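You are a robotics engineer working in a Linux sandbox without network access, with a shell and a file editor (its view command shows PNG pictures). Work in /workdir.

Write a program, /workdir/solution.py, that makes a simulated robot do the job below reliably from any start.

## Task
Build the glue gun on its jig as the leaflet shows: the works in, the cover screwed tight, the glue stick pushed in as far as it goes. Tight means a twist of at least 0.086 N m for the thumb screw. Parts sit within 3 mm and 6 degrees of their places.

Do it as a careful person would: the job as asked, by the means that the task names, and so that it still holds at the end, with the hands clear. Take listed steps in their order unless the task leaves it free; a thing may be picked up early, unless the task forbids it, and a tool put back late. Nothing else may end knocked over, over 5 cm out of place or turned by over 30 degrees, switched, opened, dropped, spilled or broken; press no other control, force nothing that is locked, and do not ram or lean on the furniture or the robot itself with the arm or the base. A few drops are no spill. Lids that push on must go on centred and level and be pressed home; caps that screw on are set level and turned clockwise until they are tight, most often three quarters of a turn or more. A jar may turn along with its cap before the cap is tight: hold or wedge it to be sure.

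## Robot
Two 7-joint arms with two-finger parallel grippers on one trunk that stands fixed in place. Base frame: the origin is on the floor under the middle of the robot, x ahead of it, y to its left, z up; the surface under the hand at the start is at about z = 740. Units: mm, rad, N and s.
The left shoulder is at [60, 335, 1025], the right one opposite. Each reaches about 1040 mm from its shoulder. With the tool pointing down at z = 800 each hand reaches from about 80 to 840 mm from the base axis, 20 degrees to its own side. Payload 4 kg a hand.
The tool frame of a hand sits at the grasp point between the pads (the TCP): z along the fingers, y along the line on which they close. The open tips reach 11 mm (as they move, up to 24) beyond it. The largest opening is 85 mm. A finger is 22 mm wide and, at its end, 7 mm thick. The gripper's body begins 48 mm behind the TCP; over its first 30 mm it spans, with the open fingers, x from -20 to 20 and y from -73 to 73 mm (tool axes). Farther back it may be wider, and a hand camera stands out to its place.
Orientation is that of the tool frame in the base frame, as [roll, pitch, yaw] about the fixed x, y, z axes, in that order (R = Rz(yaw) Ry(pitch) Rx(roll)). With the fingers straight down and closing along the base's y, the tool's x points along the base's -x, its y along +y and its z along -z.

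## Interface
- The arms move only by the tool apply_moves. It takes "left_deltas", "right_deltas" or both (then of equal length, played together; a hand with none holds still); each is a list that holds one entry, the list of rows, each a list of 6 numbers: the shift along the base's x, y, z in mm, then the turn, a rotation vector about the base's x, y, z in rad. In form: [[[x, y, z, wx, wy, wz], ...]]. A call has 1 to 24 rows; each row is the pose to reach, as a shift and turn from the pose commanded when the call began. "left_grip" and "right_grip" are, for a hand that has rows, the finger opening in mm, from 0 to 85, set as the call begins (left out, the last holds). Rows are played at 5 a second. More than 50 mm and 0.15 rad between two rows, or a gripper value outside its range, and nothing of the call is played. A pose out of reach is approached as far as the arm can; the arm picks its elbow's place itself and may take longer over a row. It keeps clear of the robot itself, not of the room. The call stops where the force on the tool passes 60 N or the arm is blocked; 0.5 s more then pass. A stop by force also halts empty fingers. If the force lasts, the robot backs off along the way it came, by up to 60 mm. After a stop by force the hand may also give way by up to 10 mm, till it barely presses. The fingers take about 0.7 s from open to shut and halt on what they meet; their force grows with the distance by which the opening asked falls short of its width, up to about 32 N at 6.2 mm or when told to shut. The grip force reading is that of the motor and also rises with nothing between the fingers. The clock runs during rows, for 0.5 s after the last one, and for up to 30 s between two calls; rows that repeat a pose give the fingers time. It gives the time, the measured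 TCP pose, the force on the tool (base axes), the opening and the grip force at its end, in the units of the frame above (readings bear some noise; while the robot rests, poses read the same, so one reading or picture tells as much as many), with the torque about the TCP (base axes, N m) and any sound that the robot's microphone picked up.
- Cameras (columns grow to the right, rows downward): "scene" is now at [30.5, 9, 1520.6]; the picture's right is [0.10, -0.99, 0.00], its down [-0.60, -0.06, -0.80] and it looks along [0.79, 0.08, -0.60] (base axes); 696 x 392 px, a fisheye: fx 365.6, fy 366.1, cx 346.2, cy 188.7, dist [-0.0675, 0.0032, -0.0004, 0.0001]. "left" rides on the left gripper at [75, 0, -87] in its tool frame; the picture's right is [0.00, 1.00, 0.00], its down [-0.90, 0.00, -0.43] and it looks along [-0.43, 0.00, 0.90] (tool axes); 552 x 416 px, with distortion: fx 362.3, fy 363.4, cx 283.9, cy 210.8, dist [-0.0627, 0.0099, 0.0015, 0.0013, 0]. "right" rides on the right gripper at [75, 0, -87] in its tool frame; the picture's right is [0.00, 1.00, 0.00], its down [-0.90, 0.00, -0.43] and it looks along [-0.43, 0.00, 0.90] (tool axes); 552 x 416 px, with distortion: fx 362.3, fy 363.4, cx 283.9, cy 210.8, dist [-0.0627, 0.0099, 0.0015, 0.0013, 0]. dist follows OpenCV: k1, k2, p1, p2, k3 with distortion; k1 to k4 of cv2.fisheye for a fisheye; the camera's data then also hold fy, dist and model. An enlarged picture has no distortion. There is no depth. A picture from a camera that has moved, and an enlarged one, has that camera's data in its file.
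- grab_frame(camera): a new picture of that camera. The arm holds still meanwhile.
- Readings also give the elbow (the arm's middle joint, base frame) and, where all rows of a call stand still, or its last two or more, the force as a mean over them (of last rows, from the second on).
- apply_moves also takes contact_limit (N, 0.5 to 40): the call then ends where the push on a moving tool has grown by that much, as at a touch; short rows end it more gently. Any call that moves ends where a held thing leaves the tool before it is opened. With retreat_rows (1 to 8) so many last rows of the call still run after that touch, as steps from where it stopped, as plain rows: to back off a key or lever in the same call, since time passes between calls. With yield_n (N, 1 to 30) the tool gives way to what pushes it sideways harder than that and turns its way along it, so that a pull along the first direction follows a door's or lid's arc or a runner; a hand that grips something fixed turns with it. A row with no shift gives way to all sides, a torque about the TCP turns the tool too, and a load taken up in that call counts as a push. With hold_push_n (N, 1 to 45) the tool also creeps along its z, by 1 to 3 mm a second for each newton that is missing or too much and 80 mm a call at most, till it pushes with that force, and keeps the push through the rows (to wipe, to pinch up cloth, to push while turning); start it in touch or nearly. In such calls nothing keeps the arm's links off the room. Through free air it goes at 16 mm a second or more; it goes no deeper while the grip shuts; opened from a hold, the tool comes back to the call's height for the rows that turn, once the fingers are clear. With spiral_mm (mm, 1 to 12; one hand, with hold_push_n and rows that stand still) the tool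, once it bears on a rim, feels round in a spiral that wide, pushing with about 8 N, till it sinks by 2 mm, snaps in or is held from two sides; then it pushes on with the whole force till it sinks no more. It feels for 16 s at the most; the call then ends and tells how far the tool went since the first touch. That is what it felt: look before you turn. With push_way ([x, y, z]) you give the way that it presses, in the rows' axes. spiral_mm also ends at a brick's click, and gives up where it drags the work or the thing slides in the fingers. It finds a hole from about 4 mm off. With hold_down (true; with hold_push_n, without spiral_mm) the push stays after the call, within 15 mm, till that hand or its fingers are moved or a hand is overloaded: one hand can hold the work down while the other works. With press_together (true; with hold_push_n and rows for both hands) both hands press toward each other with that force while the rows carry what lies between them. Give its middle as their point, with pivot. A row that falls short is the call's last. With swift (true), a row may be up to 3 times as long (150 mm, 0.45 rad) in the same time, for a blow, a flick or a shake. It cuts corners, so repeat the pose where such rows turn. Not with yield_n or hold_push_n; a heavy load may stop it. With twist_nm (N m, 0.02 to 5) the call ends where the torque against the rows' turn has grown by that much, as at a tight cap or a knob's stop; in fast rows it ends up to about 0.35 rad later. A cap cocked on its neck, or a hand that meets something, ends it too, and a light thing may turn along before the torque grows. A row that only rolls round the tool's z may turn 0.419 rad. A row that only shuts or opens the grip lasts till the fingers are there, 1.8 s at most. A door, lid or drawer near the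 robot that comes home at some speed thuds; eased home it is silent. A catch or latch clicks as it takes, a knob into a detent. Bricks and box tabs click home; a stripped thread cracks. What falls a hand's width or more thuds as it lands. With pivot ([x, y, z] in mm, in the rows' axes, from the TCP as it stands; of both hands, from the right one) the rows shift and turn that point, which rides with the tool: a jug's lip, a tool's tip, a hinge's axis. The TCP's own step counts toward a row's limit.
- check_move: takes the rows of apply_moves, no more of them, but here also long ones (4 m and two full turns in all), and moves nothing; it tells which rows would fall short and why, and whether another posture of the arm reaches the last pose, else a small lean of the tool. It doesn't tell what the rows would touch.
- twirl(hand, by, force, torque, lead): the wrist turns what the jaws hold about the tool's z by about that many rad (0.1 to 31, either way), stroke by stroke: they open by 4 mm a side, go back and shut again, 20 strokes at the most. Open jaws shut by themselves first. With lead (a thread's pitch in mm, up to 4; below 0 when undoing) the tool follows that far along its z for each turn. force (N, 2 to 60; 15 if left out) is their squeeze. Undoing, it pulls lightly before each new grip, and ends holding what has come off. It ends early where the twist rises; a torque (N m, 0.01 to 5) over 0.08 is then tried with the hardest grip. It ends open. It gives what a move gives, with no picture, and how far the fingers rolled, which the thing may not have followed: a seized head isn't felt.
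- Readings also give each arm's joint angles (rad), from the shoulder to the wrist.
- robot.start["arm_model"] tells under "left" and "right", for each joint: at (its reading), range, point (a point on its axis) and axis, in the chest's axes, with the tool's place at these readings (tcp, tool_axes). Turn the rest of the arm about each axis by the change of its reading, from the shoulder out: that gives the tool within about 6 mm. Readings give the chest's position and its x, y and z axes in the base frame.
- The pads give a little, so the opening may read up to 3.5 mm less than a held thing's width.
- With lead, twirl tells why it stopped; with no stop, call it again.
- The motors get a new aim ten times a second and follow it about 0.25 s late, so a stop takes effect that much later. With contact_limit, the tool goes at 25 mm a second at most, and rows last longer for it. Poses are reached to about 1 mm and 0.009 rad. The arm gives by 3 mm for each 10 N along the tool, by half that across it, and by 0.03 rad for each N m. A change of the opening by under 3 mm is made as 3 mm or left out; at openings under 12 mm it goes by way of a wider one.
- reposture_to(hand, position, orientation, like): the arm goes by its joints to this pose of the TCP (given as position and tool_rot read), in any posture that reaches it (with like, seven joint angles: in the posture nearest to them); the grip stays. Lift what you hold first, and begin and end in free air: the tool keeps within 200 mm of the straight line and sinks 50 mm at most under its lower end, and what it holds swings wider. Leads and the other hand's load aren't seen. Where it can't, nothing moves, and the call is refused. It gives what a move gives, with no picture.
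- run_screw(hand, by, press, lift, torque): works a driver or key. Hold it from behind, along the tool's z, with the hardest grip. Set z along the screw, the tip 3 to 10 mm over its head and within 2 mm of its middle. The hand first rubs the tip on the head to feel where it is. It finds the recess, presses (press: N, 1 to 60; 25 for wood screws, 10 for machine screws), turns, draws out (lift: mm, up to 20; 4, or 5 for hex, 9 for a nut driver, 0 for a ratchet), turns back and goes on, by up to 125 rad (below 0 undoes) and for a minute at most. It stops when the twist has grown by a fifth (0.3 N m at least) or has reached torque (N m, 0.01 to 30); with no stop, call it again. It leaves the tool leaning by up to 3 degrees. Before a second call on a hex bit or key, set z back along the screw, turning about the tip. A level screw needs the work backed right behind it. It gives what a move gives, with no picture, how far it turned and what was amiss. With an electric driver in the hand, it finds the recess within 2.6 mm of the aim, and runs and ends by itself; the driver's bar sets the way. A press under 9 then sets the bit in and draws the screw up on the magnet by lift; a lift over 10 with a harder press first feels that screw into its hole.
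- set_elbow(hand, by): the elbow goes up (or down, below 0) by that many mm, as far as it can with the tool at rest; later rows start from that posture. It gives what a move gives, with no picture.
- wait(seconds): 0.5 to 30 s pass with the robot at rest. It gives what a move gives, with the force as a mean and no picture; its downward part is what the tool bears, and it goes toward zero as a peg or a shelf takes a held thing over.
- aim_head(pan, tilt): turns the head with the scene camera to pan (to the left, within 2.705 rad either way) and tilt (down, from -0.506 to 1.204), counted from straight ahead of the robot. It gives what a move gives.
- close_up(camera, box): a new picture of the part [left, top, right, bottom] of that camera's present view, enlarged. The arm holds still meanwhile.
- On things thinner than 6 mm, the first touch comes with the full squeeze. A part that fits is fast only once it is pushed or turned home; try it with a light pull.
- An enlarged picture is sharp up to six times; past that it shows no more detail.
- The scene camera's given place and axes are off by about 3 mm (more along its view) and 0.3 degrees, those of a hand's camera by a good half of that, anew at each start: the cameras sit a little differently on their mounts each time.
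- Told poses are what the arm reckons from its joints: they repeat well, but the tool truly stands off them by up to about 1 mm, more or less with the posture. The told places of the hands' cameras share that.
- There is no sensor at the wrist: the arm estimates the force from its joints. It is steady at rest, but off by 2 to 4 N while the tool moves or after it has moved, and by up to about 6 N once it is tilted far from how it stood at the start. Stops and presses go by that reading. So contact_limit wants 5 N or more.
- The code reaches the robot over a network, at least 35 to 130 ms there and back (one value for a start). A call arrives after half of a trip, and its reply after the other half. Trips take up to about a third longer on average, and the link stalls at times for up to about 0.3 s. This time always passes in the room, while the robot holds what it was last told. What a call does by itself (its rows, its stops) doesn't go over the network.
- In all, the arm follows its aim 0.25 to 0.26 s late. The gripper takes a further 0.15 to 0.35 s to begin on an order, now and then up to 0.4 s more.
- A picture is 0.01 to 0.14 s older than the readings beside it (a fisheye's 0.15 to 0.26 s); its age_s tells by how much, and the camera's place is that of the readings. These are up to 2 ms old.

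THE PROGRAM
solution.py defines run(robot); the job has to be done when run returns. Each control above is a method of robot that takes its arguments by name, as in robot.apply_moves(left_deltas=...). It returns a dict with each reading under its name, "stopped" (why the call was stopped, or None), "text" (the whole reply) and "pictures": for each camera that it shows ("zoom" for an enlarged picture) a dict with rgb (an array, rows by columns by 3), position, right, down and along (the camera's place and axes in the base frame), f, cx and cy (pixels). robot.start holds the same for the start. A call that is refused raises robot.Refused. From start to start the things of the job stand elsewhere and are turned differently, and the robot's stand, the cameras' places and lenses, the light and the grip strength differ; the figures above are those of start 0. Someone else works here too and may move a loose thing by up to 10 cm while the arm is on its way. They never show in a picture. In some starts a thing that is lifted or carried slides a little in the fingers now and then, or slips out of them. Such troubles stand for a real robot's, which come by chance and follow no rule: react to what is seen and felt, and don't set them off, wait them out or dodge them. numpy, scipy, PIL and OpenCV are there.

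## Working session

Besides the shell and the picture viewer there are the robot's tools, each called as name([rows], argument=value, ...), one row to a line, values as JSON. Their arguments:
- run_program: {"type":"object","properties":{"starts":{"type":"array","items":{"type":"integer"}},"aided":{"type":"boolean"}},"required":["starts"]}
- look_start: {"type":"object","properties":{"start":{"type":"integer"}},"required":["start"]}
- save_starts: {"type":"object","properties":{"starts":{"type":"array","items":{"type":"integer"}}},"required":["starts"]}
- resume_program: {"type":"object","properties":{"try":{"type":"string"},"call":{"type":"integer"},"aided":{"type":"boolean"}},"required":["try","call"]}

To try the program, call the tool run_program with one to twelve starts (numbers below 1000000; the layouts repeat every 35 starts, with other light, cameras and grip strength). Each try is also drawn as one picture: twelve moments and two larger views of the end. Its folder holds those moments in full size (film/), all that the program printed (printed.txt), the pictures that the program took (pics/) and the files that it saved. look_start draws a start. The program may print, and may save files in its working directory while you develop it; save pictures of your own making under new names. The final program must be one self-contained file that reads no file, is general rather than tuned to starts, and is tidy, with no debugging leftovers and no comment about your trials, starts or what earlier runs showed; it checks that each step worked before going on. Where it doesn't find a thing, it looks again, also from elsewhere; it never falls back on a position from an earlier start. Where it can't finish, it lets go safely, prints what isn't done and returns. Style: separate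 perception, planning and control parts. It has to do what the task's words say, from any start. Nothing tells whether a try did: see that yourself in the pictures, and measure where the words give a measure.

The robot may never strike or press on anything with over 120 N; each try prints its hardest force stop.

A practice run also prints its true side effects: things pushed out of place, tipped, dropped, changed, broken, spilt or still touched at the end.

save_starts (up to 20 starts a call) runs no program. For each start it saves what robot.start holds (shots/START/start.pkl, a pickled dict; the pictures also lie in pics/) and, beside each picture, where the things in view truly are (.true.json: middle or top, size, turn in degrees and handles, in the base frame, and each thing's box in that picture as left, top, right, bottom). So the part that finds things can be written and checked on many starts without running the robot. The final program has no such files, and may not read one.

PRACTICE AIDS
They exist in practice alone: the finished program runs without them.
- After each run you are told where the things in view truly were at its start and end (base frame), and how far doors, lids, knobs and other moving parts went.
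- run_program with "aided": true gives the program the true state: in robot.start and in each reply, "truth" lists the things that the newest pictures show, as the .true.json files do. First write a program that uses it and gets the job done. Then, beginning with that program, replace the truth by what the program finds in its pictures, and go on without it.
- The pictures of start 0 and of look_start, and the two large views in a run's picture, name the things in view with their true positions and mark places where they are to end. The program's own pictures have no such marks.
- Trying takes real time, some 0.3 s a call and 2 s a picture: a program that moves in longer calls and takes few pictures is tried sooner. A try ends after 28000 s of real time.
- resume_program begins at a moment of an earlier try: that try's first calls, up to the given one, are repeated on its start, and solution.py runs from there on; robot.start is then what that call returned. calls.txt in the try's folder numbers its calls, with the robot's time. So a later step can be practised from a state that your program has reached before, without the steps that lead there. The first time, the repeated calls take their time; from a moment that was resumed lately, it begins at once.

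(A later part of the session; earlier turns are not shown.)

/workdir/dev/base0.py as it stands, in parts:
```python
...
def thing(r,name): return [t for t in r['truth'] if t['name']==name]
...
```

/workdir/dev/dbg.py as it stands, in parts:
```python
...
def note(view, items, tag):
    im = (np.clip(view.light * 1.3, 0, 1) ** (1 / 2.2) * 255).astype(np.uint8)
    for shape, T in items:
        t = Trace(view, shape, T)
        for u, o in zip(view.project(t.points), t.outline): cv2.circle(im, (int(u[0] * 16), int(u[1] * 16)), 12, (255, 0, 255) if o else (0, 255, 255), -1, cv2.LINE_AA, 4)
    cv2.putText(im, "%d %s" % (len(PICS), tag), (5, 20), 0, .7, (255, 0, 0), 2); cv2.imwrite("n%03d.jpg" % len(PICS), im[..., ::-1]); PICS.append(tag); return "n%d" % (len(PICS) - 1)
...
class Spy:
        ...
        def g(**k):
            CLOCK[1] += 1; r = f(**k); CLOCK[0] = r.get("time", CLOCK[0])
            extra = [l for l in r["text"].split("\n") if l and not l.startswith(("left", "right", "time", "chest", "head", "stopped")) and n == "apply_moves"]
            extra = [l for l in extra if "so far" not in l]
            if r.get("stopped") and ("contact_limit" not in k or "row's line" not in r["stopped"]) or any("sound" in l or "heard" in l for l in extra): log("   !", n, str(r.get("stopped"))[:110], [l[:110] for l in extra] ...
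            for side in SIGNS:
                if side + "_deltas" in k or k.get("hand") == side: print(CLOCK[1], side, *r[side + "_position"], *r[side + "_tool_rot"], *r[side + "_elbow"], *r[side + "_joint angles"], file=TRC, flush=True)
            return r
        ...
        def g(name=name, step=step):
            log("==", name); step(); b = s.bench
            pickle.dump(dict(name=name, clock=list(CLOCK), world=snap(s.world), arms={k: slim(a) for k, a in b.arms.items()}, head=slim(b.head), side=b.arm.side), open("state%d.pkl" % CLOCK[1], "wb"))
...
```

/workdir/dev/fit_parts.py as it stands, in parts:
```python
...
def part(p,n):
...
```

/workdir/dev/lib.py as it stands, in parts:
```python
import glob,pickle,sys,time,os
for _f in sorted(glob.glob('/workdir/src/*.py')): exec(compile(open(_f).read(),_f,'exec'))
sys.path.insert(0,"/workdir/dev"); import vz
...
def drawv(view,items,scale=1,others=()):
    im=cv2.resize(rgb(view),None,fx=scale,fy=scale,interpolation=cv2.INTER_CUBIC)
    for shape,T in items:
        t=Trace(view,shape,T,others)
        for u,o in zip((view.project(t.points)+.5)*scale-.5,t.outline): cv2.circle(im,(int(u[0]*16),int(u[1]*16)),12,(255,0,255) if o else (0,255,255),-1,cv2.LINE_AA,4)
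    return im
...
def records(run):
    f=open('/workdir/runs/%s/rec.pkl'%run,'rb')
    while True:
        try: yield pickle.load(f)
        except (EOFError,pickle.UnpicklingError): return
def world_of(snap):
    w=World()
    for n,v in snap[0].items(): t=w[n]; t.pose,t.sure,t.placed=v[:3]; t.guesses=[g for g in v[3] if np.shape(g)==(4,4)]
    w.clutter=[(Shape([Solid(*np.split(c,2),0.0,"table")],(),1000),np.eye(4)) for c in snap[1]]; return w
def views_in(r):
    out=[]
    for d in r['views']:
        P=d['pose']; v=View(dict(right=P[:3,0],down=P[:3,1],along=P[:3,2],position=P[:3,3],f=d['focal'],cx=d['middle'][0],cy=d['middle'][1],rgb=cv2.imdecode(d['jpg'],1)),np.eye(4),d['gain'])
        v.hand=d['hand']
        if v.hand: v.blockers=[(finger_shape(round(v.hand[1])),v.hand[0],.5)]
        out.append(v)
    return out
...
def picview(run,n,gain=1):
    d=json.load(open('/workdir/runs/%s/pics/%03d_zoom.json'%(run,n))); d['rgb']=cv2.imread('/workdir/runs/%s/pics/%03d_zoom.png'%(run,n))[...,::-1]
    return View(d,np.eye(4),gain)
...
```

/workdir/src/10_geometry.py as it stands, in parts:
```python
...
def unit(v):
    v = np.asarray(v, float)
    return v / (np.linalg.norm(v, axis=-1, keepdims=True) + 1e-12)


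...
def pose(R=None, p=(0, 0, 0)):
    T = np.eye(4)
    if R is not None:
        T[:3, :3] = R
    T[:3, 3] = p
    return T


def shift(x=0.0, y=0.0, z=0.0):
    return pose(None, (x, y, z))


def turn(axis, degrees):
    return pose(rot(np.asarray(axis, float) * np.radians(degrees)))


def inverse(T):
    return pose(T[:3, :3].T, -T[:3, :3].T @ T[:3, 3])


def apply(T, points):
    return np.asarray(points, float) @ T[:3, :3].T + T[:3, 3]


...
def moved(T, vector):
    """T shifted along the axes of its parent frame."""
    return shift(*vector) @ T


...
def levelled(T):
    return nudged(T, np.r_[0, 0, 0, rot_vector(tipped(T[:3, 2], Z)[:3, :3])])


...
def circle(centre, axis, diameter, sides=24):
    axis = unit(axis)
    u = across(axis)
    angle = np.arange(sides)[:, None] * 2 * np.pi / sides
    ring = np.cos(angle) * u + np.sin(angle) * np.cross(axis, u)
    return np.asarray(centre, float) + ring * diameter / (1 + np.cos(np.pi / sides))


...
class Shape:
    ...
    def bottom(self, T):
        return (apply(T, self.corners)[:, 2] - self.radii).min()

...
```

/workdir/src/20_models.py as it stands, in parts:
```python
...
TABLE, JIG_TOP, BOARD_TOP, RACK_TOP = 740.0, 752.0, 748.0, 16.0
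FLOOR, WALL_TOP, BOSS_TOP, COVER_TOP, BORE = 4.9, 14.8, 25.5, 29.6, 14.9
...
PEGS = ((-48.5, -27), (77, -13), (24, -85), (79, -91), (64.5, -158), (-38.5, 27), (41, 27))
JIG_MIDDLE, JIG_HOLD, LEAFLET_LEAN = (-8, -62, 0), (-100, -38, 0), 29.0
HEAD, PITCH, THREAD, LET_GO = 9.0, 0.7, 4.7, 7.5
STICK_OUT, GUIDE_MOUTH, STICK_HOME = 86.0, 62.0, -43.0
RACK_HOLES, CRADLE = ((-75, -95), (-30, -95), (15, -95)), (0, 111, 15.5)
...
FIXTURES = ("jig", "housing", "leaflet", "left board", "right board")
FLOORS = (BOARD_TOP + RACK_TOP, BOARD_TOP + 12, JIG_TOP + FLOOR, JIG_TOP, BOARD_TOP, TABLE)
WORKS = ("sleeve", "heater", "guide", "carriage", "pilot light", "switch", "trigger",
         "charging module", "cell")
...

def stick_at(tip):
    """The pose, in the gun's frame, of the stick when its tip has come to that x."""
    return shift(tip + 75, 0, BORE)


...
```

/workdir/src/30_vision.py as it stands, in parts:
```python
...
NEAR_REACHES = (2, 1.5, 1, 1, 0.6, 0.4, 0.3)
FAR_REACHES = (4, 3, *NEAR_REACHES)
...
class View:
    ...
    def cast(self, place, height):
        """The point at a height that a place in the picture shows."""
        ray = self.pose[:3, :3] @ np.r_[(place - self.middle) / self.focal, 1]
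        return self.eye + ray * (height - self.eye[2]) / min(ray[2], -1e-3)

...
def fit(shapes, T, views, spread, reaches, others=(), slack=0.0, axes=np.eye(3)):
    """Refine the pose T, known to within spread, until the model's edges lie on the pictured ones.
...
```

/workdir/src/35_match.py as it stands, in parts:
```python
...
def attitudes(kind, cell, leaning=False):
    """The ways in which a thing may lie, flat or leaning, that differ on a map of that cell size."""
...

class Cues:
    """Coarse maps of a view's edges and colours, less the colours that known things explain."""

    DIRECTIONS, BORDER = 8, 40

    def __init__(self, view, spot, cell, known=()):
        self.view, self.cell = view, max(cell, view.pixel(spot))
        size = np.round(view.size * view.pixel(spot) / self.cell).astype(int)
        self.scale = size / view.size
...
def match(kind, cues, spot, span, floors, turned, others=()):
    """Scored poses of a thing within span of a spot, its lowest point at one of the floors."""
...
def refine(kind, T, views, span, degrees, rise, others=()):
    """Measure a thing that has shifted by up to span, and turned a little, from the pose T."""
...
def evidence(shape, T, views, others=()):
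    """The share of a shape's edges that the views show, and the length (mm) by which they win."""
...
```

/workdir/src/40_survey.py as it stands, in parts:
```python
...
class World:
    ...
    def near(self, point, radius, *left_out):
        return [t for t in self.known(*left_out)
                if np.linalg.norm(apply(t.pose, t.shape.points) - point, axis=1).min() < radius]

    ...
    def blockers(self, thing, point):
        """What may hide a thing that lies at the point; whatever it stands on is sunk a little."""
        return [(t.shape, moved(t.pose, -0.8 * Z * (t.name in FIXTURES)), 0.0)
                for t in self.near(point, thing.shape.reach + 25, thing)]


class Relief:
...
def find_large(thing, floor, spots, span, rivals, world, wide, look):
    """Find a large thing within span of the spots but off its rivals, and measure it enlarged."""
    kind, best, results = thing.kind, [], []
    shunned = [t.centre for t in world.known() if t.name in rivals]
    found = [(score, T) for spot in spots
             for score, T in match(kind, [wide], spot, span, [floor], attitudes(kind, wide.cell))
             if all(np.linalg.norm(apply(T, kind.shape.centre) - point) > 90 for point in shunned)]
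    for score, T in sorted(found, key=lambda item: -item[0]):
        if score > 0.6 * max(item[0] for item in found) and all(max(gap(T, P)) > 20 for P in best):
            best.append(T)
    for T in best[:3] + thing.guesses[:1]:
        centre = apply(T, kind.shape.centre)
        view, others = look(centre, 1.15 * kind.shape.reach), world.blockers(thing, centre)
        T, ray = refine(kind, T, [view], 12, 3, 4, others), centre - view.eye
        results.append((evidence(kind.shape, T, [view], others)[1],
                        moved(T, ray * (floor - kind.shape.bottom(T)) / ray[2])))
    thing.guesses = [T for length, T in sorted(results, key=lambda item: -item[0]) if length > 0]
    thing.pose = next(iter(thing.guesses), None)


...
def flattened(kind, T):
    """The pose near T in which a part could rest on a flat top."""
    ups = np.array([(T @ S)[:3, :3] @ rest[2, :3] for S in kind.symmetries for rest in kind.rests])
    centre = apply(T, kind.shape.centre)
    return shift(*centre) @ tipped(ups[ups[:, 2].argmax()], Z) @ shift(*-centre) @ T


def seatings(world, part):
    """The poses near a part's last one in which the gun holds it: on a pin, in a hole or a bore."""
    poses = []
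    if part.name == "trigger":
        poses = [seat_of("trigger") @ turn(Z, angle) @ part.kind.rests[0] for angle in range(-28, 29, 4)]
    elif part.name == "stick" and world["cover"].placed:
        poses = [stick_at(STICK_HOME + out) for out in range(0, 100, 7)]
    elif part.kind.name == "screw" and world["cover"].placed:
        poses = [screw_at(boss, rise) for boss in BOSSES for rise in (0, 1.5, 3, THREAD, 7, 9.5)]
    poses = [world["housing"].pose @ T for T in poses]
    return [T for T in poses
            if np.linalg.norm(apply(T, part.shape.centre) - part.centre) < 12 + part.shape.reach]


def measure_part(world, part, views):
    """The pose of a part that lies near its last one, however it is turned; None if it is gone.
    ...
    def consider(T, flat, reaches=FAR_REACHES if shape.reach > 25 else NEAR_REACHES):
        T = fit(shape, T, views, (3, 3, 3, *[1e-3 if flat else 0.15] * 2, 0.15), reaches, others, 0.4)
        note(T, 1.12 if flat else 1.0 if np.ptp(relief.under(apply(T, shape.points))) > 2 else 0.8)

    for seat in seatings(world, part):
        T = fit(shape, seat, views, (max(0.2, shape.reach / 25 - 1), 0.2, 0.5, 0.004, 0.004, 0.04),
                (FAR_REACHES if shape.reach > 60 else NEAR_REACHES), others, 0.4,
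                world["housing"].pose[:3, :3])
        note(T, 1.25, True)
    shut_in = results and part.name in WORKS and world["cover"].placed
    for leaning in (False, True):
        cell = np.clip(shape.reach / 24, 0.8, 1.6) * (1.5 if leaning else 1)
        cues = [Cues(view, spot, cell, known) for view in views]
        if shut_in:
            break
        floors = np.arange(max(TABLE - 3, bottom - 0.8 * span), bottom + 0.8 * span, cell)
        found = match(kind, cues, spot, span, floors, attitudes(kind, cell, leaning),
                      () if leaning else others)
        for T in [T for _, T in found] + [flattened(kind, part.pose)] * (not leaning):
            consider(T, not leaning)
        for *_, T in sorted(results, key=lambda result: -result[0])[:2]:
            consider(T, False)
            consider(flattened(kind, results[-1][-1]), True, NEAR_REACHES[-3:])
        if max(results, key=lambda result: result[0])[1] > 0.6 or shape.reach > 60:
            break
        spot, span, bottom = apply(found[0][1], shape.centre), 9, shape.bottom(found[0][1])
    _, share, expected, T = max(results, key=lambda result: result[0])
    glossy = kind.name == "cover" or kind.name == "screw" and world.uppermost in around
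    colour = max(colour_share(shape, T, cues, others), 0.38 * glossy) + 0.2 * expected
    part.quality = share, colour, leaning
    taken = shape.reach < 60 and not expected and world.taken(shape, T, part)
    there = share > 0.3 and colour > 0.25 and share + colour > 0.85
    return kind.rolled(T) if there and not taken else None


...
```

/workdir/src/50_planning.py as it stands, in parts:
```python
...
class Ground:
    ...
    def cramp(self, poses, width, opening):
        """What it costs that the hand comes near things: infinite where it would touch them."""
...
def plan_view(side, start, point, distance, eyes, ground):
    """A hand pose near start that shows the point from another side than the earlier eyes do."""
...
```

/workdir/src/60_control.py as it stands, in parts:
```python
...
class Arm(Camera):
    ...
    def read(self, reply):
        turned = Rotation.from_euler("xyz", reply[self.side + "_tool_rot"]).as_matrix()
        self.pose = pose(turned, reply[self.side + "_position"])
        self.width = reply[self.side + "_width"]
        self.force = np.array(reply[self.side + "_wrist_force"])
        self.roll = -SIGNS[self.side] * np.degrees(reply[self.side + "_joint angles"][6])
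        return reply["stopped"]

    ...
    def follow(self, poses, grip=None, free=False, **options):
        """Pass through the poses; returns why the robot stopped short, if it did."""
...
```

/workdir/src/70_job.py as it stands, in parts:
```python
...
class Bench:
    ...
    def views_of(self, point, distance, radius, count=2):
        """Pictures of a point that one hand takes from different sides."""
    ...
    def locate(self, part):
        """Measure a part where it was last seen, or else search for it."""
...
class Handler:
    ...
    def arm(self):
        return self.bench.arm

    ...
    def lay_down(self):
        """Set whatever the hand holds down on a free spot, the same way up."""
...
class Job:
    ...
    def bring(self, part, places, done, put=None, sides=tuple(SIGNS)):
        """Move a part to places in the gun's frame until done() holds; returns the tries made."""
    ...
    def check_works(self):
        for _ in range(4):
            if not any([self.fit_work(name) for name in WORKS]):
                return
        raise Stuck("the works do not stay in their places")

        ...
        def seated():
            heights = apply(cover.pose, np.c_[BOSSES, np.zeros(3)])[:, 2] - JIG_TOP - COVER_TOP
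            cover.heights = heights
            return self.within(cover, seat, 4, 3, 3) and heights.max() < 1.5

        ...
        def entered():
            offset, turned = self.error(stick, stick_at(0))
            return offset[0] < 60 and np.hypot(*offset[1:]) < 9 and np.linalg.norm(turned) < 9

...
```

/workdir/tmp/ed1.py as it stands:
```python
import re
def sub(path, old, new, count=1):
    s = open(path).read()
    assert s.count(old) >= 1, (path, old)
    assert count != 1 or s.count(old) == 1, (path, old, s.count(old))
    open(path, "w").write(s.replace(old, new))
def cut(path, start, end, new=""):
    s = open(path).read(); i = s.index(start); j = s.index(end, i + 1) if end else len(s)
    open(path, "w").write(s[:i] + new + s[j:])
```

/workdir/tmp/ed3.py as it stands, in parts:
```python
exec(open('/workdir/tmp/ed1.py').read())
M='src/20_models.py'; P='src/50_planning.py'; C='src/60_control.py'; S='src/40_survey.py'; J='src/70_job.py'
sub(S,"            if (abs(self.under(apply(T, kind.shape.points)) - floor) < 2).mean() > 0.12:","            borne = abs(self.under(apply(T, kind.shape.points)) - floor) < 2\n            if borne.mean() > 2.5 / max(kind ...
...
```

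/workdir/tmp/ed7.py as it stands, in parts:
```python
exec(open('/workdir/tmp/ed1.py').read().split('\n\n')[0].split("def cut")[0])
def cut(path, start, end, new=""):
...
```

```bash
cd /workdir && cat > tmp/ed8.py <<'E'
exec(open('/workdir/tmp/ed1.py').read())
M,V,S,P,C,J=['/workdir/src/'+n for n in('20_models.py','35_match.py','40_survey.py','50_planning.py','60_control.py','70_job.py')]
sub(M,'(-100, -38, 0)','(-106, -40, 0)')
sub(M,'STICK_OUT, GUIDE_MOUTH, STICK_HOME = 86.0, 62.0, -43.0','STICK_OUT, REAR_WALL, GUIDE_MOUTH, STICK_HOME = 86.0, 72.0, 62.0, -43.0')
sub(M,'''def stick_at(tip):
    """The pose, in the gun's frame, of the stick when its tip has come to that x."""
    return shift(tip + 75, 0, BORE)
''','''def stick_at(tip, droop=0.0):
    """The pose, in the gun's frame, of the stick when its tip has come to that x."""
    return shift(GUIDE_MOUTH, 0, BORE) @ turn(Y, droop) @ shift(tip + 75 - GUIDE_MOUTH)
''')
sub(V,'''class Cues:''','''def leanings(T):
    """The ways in which a large thing that heads about as T does may lean on others."""
    return [turn(unit(axis), tilt) @ turn(Z, yaw) @ levelled(T) for tilt in (6, 12, 18, 25)
            for axis in circle(0 * Z, Z, 2, 3 + tilt // 2) for yaw in range(-8, 9, 4)]


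class Cues:''')
sub(S,'''        T, ray = refine(kind, T, [view], 12, 3, 4, others), centre - view.eye
        results.append((evidence(kind.shape, T, [view], others)[1],
                        moved(T, ray * (floor - kind.shape.bottom(T)) / ray[2])))
''','''        flat, ray = refine(kind, T, [view], 12, 3, 4, others), centre - view.eye
        share, length = evidence(kind.shape, flat, [view], others)
        results.append((length, moved(flat, ray * (floor - kind.shape.bottom(flat)) / ray[2])))
        if share < 0.45 and thing.name not in FIXTURES:
            T = match(kind, [Cues(view, centre, 2.5)], centre, 35, FLOORS[::2], leanings(T))[0][1]
            T = fit(kind.shape, T, [view], (8, 8, 8, 0.1, 0.1, 0.1), (4, *FAR_REACHES))
            results.append((evidence(kind.shape, T, [view])[1], T))
''')
sub(S,'''        poses = [stick_at(STICK_HOME + out) for out in range(0, 100, 7)]
''','''        poses = [stick_at(tip, droop) for tip in np.arange(STICK_HOME, REAR_WALL, 7)
                 for droop in ((0, 2.2, 4.4, 6.6) if tip > 30 else (0,))]
''')
sub(S,'''    shut_in = results and part.name in WORKS and world["cover"].placed
    for leaning in (False, True):
''','''    shut_in = world["cover"].placed and any(part.name in WORKS or large and share > 0.55
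                                            for _, share, *_ in results)
    turned = attitudes
    for leaning in (False, True):
''')
E
sed -n '/^def measure_part/,/^def lying_flat/p' src/40_survey.py | head -5
```

```text
def measure_part(world, part, views):
    """The pose of a part that lies near its last one, however it is turned; None if it is gone.

    Of the poses that explain the pictures about equally well, a seated one, a flat one and the
    one in which the part was left are preferred; one that leans on nothing is unlikely.
```

```bash
cd /workdir && python - <<'E'
s=open('tmp/ed8.py').read()
s=s[:s.index("sub(S,'''    shut_in = results")]
s+=r"""
sub(S,'''        note(T, 1.25, True)
''','''        seated = part.name != "stick" or world.threaded(T)
        note(T, 1.25 if seated else 1.0, seated)
''')
sub(S,'''    shut_in = results and part.name in WORKS and world["cover"].placed
''','''    shut_in, found = results and part.name in WORKS and world["cover"].placed, []
''')
sub(S,'''        found = match(kind, cues, spot, span, floors, attitudes(kind, cell, leaning),
                      () if leaning else others)
''','''        turned = leanings(found[0][1]) if leaning and large else attitudes(kind, cell, leaning)
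        found = match(kind, cues, spot, span, floors, turned, () if leaning else others)
''')
sub(S,'''[1] > 0.6 or shape.reach > 60:
            break
        spot, span, bottom = apply(found[0][1], shape.centre), 9, shape.bottom(found[0][1])
''','''[1] > 0.6:
            break
        spot, span = apply(found[0][1], shape.centre), max(9, shape.reach / 4)
        bottom = shape.bottom(found[0][1]) - 12 * large
''')
sub(S,'    kind, shape, spot = part.kind, part.shape, part.centre\n','    kind, shape, spot, large = part.kind, part.shape, part.centre, part.shape.reach > 60\n')
sub(S,'(FAR_REACHES if shape.reach > 60 else NEAR_REACHES), others','FAR_REACHES if large else NEAR_REACHES, others')
sub(S,'taken = shape.reach < 60 and not expected and','taken = not large and not expected and')
sub(S,'''    def move(self, thing, T):''','''    def threaded(self, T):
        \"\"\"Whether the stick, lying at T, runs into the opening in the gun's rear.\"\"\"
        x, y, z = apply(inverse(T) @ self["housing"].pose, (REAR_WALL, 0, BORE))
        return np.hypot(y, z) < 5 and abs(x) < 100

    def move(self, thing, T):''')
sub(P,'''def plan_view(side, start, point, distance, eyes, ground):
    \"\"\"A hand pose near start that shows the point from another side than the earlier eyes do.\"\"\"
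''','''def plan_view(side, start, point, distance, eyes, ground, axis=0 * Z):
    \"\"\"A hand pose near start that shows the point from another side than the earlier eyes do.

    For a long, thin thing only the sides around its axis count.
    \"\"\"
''')
sub(P,'''    for eye in eyes:
        apart = np.degrees(np.arccos(np.clip(rays @ unit(eye - point), -1, 1)))
''','''    sideways = np.eye(3) - np.outer(axis, axis)
    for eye in eyes:
        apart = np.degrees(np.arccos((unit(rays @ sideways) @ unit(sideways @ (eye - point))).clip(-1, 1)))
''')
sub(P,'ground.cramp(moved(poses, 2 * Z), 0, 0)','ground.cramp(moved(poses, 3.5 * Z), 0, 0)')
sub(C,'''            if not self.follow(poses, contact_limit=force):
                return False
            way = self.pose[:3, 3] - before
            if np.linalg.norm(way) < 2 or self.force @ unit(way) < -3.5:
                return True
''','''            stopped = self.follow(poses, contact_limit=force)
            if not stopped or TOUCHED not in stopped:
                return bool(stopped)
            way = self.pose[:3, 3] - before
            if np.linalg.norm(way) < 2 or self.force @ unit(way) < -3.5:
                return True
''')
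sub(C,'if stopped and "row\'s line" in stopped:','if stopped and TOUCHED in stopped:')
sub(C,'''======


class Camera:''','''======

TOUCHED = "row's line"


class Camera:''')
sub(J,'def views_of(self, point, distance, radius, count=2):','def views_of(self, point, distance, radius, count=2, axis=0 * Z):')
sub(J,'plan_view(arm.side, arm.aim, point, distance, eyes, ground)','plan_view(arm.side, arm.aim, point, distance, eyes, ground, axis)')
sub(J,'''        views = self.views_of(spot, *((230, 115) if part.shape.reach > 60 else (180, 55)))
''','''        distance, radius = (230, 115) if part.shape.reach > 60 else (180, 55)
        views = self.views_of(spot, distance, radius, axis=part.pose[:3, 0] * (part.name == "stick"))
''')
cut(J,'        def entered():','        for _ in range(4):\n            self.bring(stick')
sub(J,'''            self.bring(stick, [stick_at(STICK_OUT), stick_at(20), home], entered, self.hands.feed, sides)
''','''            self.bring(stick, [stick_at(STICK_OUT), stick_at(20), home],
                       lambda: self.world.threaded(stick.pose), self.hands.feed, sides)
''')
cut(J,'        def make_ready():','        def seated():','''        checked = False

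        def make_ready():
            nonlocal checked
            bench.locate(cover)
            checked = np.linalg.norm(cover.centre - self.world["housing"].centre) > 160
            if checked:
                self.check_works()

        def put(transfer):
            if not checked:
                self.hands.lay_down()
            elif self.hands.put(transfer):
                return True
            make_ready()
            return False

''')
sub(J,'shift(z=COVER_TOP)\n\n        checked','shift(z=COVER_TOP)\n        checked')
"""
open('tmp/ed8.py','w').write(s)
E
python tmp/ed8.py && cat > dev/q25.py <<'E'
exec(open('/workdir/dev/lib.py').read())
cv2.setNumThreads(1)
run='041_start12'
R=[r for r in records(run) if r['call']>=338 and r['what']=='find'][0]; W=world_of(R['world']); gain=R['views'][0]['gain']
wide=picview(run,384,gain); cues=Cues(wide,wide.cast(wide.middle,TABLE),4.0); cover=W['cover']; ims=[]
everywhere=np.array(list(itertools.product((460,700),range(-480,481,240),[BOARD_TOP])))
it=iter([385,386,387]); t=time.time()
find_large(cover,BOARD_TOP,everywhere,124,['housing'],W,cues,lambda c,r:picview(run,next(it),gain))
v=picview(run,385,gain); print(time.time()-t)
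for T in cover.guesses: print(apply(T,cover.shape.centre),T[2,:3],evidence(cover.shape,T,[v]))
ims.append(drawv(v,[(cover.shape,cover.pose)]))
r=[r for r in records(run) if r['call']==338 and r['what']=='part'][0]; G=cover.pose
for P in (G,moved(levelled(G),(10,15,-12))):
    W=world_of(r['world']); W['cover'].pose=P; views=views_in(r); t=time.time(); T=measure_part(W,W['cover'],views); print(W['cover'].quality,time.time()-t, None if T is None else (apply(T,cover.shape.centre),T[2,:3]))
if T is not None: ims+=[drawv(v,[(cover.shape,T)]) for v in views]
cv2.imwrite('/workdir/tmp/a.png',np.hstack([cv2.resize(i,(int(i.shape[1]*480/i.shape[0]),480)) for i in ims])[...,::-1])
run='041_start10'
for r in records(run):
    if r['what']=='part' and r['call'] in (794,829,842):
        W=world_of(r['world']); x=W['stick']; t=time.time(); T=measure_part(W,x,views_in(r)); g=inverse(W['housing'].pose)
        print(r['call'],x.quality,time.time()-t,None if T is None else (apply(g,T[:3,3]),(g@T)[:3,0],W.threaded(T)))
E
OMP_NUM_THREADS=1 python dev/q25.py
```

```text
4.256970643997192
[ 673.171 -119.25   780.669] [-0.163 -0.125  0.979] (np.float64(0.6719966996950131), np.float64(410.30002496478437))
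(np.float64(0.5278738987585612), np.float32(0.65395874), True) 2.645561933517456 (array([ 674.019, -115.988,  785.333]), array([ 0.001, -0.058,  0.998]))
(np.float64(0.47762554838568133), np.float32(0.5103407), True) 3.1051759719848633 (array([ 673.898, -113.046,  777.895]), array([-0.097, -0.099,  0.99 ]))
794 (np.float64(0.6505427848446721), np.float64(1.1445034861564636), False) 4.789563179016113 (array([131.667,   0.092,  11.871]), array([ 0.999, -0.006, -0.048]), np.True_)
829 (np.float64(0.7117827837243124), np.float64(1.101508092880249), False) 4.073247194290161 (array([130.321,   0.115,   9.842]), array([ 0.997, -0.005, -0.072]), np.True_)
842 (np.float64(0.65518893223088), np.float32(0.8781151), False) 4.757807970046997 (array([89.326, -0.012, 28.018]), array([-0.999, -0.033, -0.   ]), np.False_)
```

```bash
cd /workdir && python - <<'E'
exec(open('tmp/ed1.py').read())
sub('src/40_survey.py','''[flattened(kind, part.pose)] * (not leaning):''','''[part.pose if leaning else flattened(kind, part.pose)]:''')
E
sed -i 's/for P in (G,moved(levelled(G),(10,15,-12))):/for P in (moved(levelled(G),(10,15,-12)),G):/' dev/q25.py; OMP_NUM_THREADS=1 python dev/q25.py
```

```text
4.774864435195923
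[ 673.171 -119.25   780.669] [-0.163 -0.125  0.979] (np.float64(0.6719966996950131), np.float64(410.30002496478437))
(np.float64(0.47762554838568133), np.float32(0.5103407), True) 3.22011399269104 (array([ 673.898, -113.046,  777.895]), array([-0.097, -0.099,  0.99 ]))
(np.float64(0.5278738987585612), np.float32(0.65395874), True) 2.701737880706787 (array([ 674.019, -115.988,  785.333]), array([ 0.001, -0.058,  0.998]))
794 (np.float64(0.6505427848446721), np.float64(1.1445034861564636), False) 4.838756561279297 (array([131.667,   0.092,  11.871]), array([ 0.999, -0.006, -0.048]), np.True_)
829 (np.float64(0.7117827837243124), np.float64(1.101508092880249), False) 4.3680949211120605 (array([130.321,   0.115,   9.842]), array([ 0.997, -0.005, -0.072]), np.True_)
842 (np.float64(0.65518893223088), np.float32(0.8781151), False) 4.906919240951538 (array([89.326, -0.012, 28.018]), array([-0.999, -0.033, -0.   ]), np.False_)
```

View /workdir/tmp/a.png

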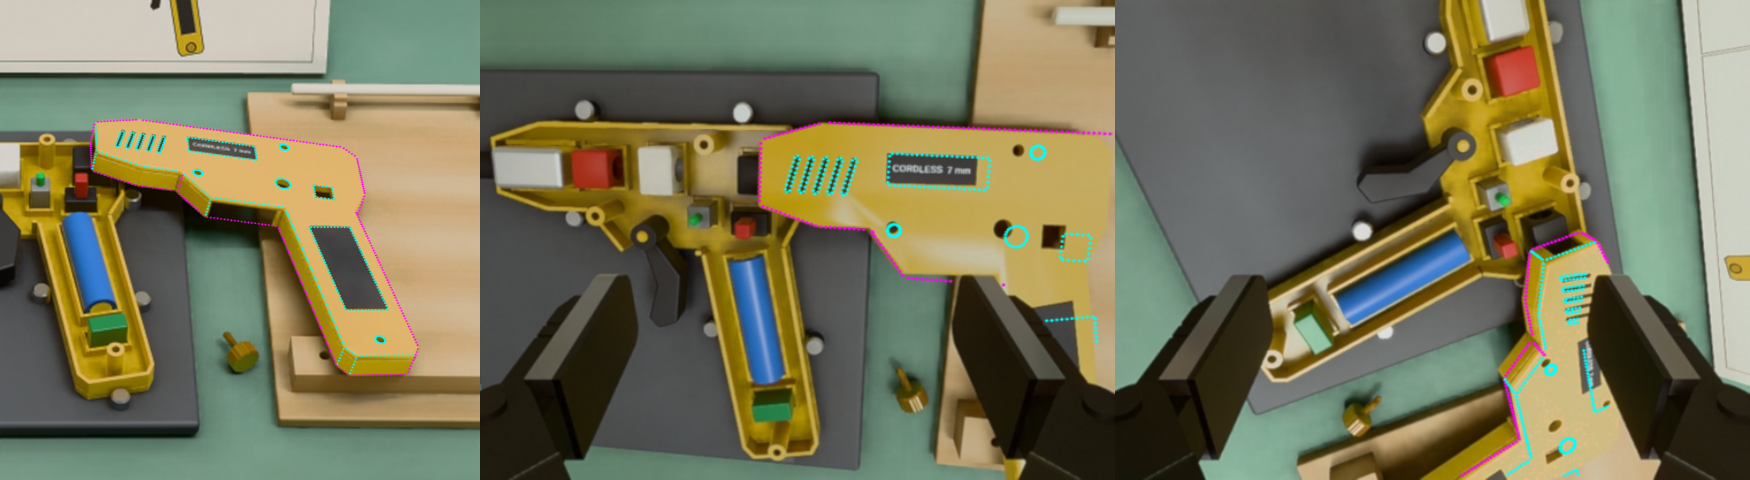

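```bash
cd /workdir && cat > dev/q26.py <<'E'
src=open('/workdir/dev/q25.py').read().split("for P in (moved")[0]; exec(src)
W=world_of(r['world']); x=W['cover']; x.pose=G; views=views_in(r); others=W.blockers(x,x.centre); sh=x.shape
def show(tag,T): print(tag,np.round(evidence(sh,T,views,others),2),apply(T,sh.centre),T[2,:3])
for re_ in (FAR_REACHES,(8,6,5,*FAR_REACHES),(6,6,4,4,3,3,*NEAR_REACHES)):
    show('head',fit(sh,G,views,(3,3,3,.15,.15,.15),re_,others,.4))
known=[(t.shape,t.pose) for t in W.near(x.centre,70,x) if t.placed or t.name in FIXTURES]
cues=[Cues(v,x.centre,2.4,known) for v in views]
for floors in (np.arange(737,781,2.4),):
  for s,T in match(x.kind,cues,x.centre,27,floors,leanings(G)):
    show('m %d'%s,T); show('   ',fit(sh,T,views,(3,3,3,.15,.15,.15),FAR_REACHES,others,.4)); show('   ',fit(sh,T,views,(3,3,3,.15,.15,.15),(6,6,4,4,3,3,*NEAR_REACHES),others,.4))
print([t.name for t in W.near(x.centre,sh.reach+25,x)])
E
OMP_NUM_THREADS=1 python dev/q26.py
```

```text
4.610917091369629
[ 673.171 -119.25   780.669] [-0.163 -0.125  0.979] (np.float64(0.6719966996950131), np.float64(410.30002496478437))
head [ 0.33 30.95] [ 673.247 -117.71   780.95 ] [-0.191 -0.136  0.972]
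head [  0.77 522.98] [ 673.511 -115.088  778.589] [-0.168 -0.122  0.978]
head [  0.77 522.98] [ 673.511 -115.088  778.589] [-0.168 -0.122  0.978]
m 509 [ 0.34 40.14] [ 674.971 -112.65   779.232] [-0.09  -0.053  0.995]
    [  0.77 521.72] [ 673.581 -114.972  778.598] [-0.167 -0.123  0.978]
    [  0.77 519.52] [ 673.518 -114.996  778.668] [-0.169 -0.122  0.978]
m 262 [0.31 8.93] [ 674.971 -119.85   772.082] [0.377 0.19  0.906]
    [ 0.39 74.75] [ 675.217 -118.969  770.655] [0.388 0.233 0.892]
    [ 0.4  86.86] [ 674.276 -115.763  779.518] [ 0.199 -0.008  0.98 ]
m 225 [  0.22 -61.6 ] [ 674.971 -112.65   798.937] [ 0.177 -0.384  0.906]
    [ 0.38 72.2 ] [ 675.264 -117.143  789.85 ] [ 0.086 -0.316  0.945]
    [ 0.38 74.76] [ 675.576 -116.286  789.936] [-0.002 -0.32   0.947]
m 71 [  0.26 -44.23] [686.971 -91.05  816.424] [-0.093  0.412  0.906]
    [  0.29 -13.58] [685.779 -91.099 816.565] [-0.115  0.397  0.911]
    [  0.27 -30.35] [684.075 -91.666 814.47 ] [-0.113  0.392  0.913]
['jig', 'housing', 'right board', 'guide', 'pilot light', 'switch', 'trigger', 'charging module', 'cell', 'stick', 'screw 2', 'screw 3']
```

```bash
cd /workdir && python - <<'E'
exec(open('tmp/ed1.py').read())
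S='src/40_survey.py'
cut(S,'    shut_in, found = results','    glossy = ','''    shut_in, best = results and part.name in WORKS and world["cover"].placed, part.pose
    for leaning in (False, True):
        cell = np.clip(shape.reach / 24, 0.8, 1.6) * (1.5 if leaning else 1)
        cues = [Cues(view, spot, cell, known) for view in views]
        if shut_in:
            break
        floors = np.arange(max(TABLE - 3, bottom - 0.8 * span), bottom + 0.8 * span, cell)
        turned = leanings(best) if leaning and large else attitudes(kind, cell, leaning)
        found = match(kind, cues, spot, span, floors, turned, () if leaning else others)
        for T in [T for _, T in found] + [part.pose if leaning else flattened(kind, part.pose)]:
            consider(T, not leaning)
        for *_, T in sorted(results, key=lambda result: -result[0])[:2]:
            consider(T, False)
            consider(flattened(kind, results[-1][-1]), True, NEAR_REACHES[-3:])
        _, share, _, T = max(results, key=lambda result: result[0])
        if share > 0.6:
            break
        best = T if large else found[0][1]
        spot, span = apply(best, shape.centre), max(9, shape.reach / 4)
        bottom = shape.bottom(best) - 12 * large
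    _, share, expected, T = max(results, key=lambda result: result[0])
''')
E
OMP_NUM_THREADS=1 python dev/q25.py
```

```text
4.747432708740234
[ 673.171 -119.25   780.669] [-0.163 -0.125  0.979] (np.float64(0.6719966996950131), np.float64(410.30002496478437))
(np.float64(0.47762554838568133), np.float32(0.5128209), True) 3.1598198413848877 (array([ 673.898, -113.046,  777.895]), array([-0.097, -0.099,  0.99 ]))
(np.float64(0.5278738987585612), np.float32(0.6546403), True) 2.8613667488098145 (array([ 674.019, -115.988,  785.333]), array([ 0.001, -0.058,  0.998]))
794 (np.float64(0.6505427848446721), np.float64(1.1445034861564636), False) 4.720711946487427 (array([131.667,   0.092,  11.871]), array([ 0.999, -0.006, -0.048]), np.True_)
829 (np.float64(0.7117827837243124), np.float64(1.101508092880249), False) 3.3638083934783936 (array([130.321,   0.115,   9.842]), array([ 0.997, -0.005, -0.072]), np.True_)
842 (np.float64(0.65518893223088), np.float32(0.8781151), False) 3.908599853515625 (array([89.326, -0.012, 28.018]), array([-0.999, -0.033, -0.   ]), np.False_)
```

```bash
cd /workdir && cat > dev/q26.py <<'E'
src=open('/workdir/dev/q25.py').read().split("for P in (moved")[0]; exec(src)
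W=world_of(r['world']); x=W['cover']; x.pose=G; views=views_in(r); others=W.blockers(x,x.centre); sh=x.shape
def show(tag,T): print(tag,np.round(evidence(sh,T,views,others),2),apply(T,sh.centre),T[2,:3],np.degrees(np.arctan2(T[1,0],T[0,0])).round())
m0=match
def match(*a):
    f=m0(*a); print('spot',a[2],a[3],a[4][[0,-1]])
    for s,T in f: show('m %d'%s,T)
    return f
f0=fit
def fit(*a): T=f0(*a); show('    fit',T); return T
measure_part(W,x,views)
E
OMP_NUM_THREADS=1 python dev/q26.py
```

```text
3.2731621265411377
[ 673.171 -119.25   780.669] [-0.163 -0.125  0.979] (np.float64(0.6719966996950131), np.float64(410.30002496478437))
spot [ 673.171 -119.25   780.669] 36.25168471007803 [737.  780.2]
m 383 [  0.26 -41.65] [ 676.919 -113.902  773.346] [0. 0. 1.] -90.0
m 226 [  0.17 -52.14] [638.519 -86.702 747.746] [0. 0. 1.] 90.0
m 85 [  0.21 -72.7 ] [ 684.919 -110.702  746.146] [0. 0. 1.] -6.0
m 15 [  0.18 -61.9 ] [692.919 -86.702 744.546] [0. 0. 1.] 21.0
    fit [ 0.31 11.45] [ 675.12  -114.416  773.363] [-0.  0.  1.] -90.0
    fit [  0.2  -38.94] [637.471 -86.954 746.806] [0. 0. 1.] 91.0
    fit [  0.22 -60.73] [ 685.251 -109.172  746.637] [ 0. -0.  1.] -6.0
    fit [  0.2 -39.8] [692.239 -86.139 744.144] [ 0. -0.  1.] 22.0
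    fit [  0.46 143.86] [ 673.929 -116.493  783.107] [ 0. -0.  1.] -91.0
    fit [  0.53 196.17] [ 674.019 -115.988  785.333] [ 0.001 -0.058  0.998] -91.0
    fit [  0.48 164.84] [ 673.966 -116.092  784.675] [ 0. -0.  1.] -91.0
    fit [  0.48 195.75] [ 673.869 -113.124  777.814] [-0.098 -0.102  0.99 ] -91.0
    fit [ 0.4  96.99] [ 673.707 -113.135  777.303] [-0.  0.  1.] -91.0
```

```bash
cd /workdir && ls && wc -l src/*.py && cat dev/q26.py && cat dev/q25.py
```

```text
__pycache__
data
dev
old
pics
runs
shots
solution.py
src
start0
tmp
    19 src/00_head.py
   252 src/10_geometry.py
   277 src/20_models.py
   138 src/30_vision.py
   198 src/35_match.py
   405 src/40_survey.py
   416 src/50_planning.py
   161 src/60_control.py
   644 src/70_job.py
  2510 total
src=open('/workdir/dev/q25.py').read().split("for P in (moved")[0]; exec(src)
W=world_of(r['world']); x=W['cover']; x.pose=G; views=views_in(r); others=W.blockers(x,x.centre); sh=x.shape
def show(tag,T): print(tag,np.round(evidence(sh,T,views,others),2),apply(T,sh.centre),T[2,:3],np.degrees(np.arctan2(T[1,0],T[0,0])).round())
m0=match
def match(*a):
    f=m0(*a); print('spot',a[2],a[3],a[4][[0,-1]])
    for s,T in f: show('m %d'%s,T)
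    return f
f0=fit
def fit(*a): T=f0(*a); show('    fit',T); return T
measure_part(W,x,views)
exec(open('/workdir/dev/lib.py').read())
cv2.setNumThreads(1)
run='041_start12'
R=[r for r in records(run) if r['call']>=338 and r['what']=='find'][0]; W=world_of(R['world']); gain=R['views'][0]['gain']
wide=picview(run,384,gain); cues=Cues(wide,wide.cast(wide.middle,TABLE),4.0); cover=W['cover']; ims=[]
everywhere=np.array(list(itertools.product((460,700),range(-480,481,240),[BOARD_TOP])))
it=iter([385,386,387]); t=time.time()
find_large(cover,BOARD_TOP,everywhere,124,['housing'],W,cues,lambda c,r:picview(run,next(it),gain))
v=picview(run,385,gain); print(time.time()-t)
for T in cover.guesses: print(apply(T,cover.shape.centre),T[2,:3],evidence(cover.shape,T,[v]))
ims.append(drawv(v,[(cover.shape,cover.pose)]))
r=[r for r in records(run) if r['call']==338 and r['what']=='part'][0]; G=cover.pose
for P in (moved(levelled(G),(10,15,-12)),G):
    W=world_of(r['world']); W['cover'].pose=P; views=views_in(r); t=time.time(); T=measure_part(W,W['cover'],views); print(W['cover'].quality,time.time()-t, None if T is None else (apply(T,cover.shape.centre),T[2,:3]))
if T is not None: ims+=[drawv(v,[(cover.shape,T)]) for v in views]
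cv2.imwrite('/workdir/tmp/a.png',np.hstack([cv2.resize(i,(int(i.shape[1]*480/i.shape[0]),480)) for i in ims])[...,::-1])
run='041_start10'
for r in records(run):
    if r['what']=='part' and r['call'] in (794,829,842):
        W=world_of(r['world']); x=W['stick']; t=time.time(); T=measure_part(W,x,views_in(r)); g=inverse(W['housing'].pose)
        print(r['call'],x.quality,time.time()-t,None if T is None else (apply(g,T[:3,3]),(g@T)[:3,0],W.threaded(T)))
```

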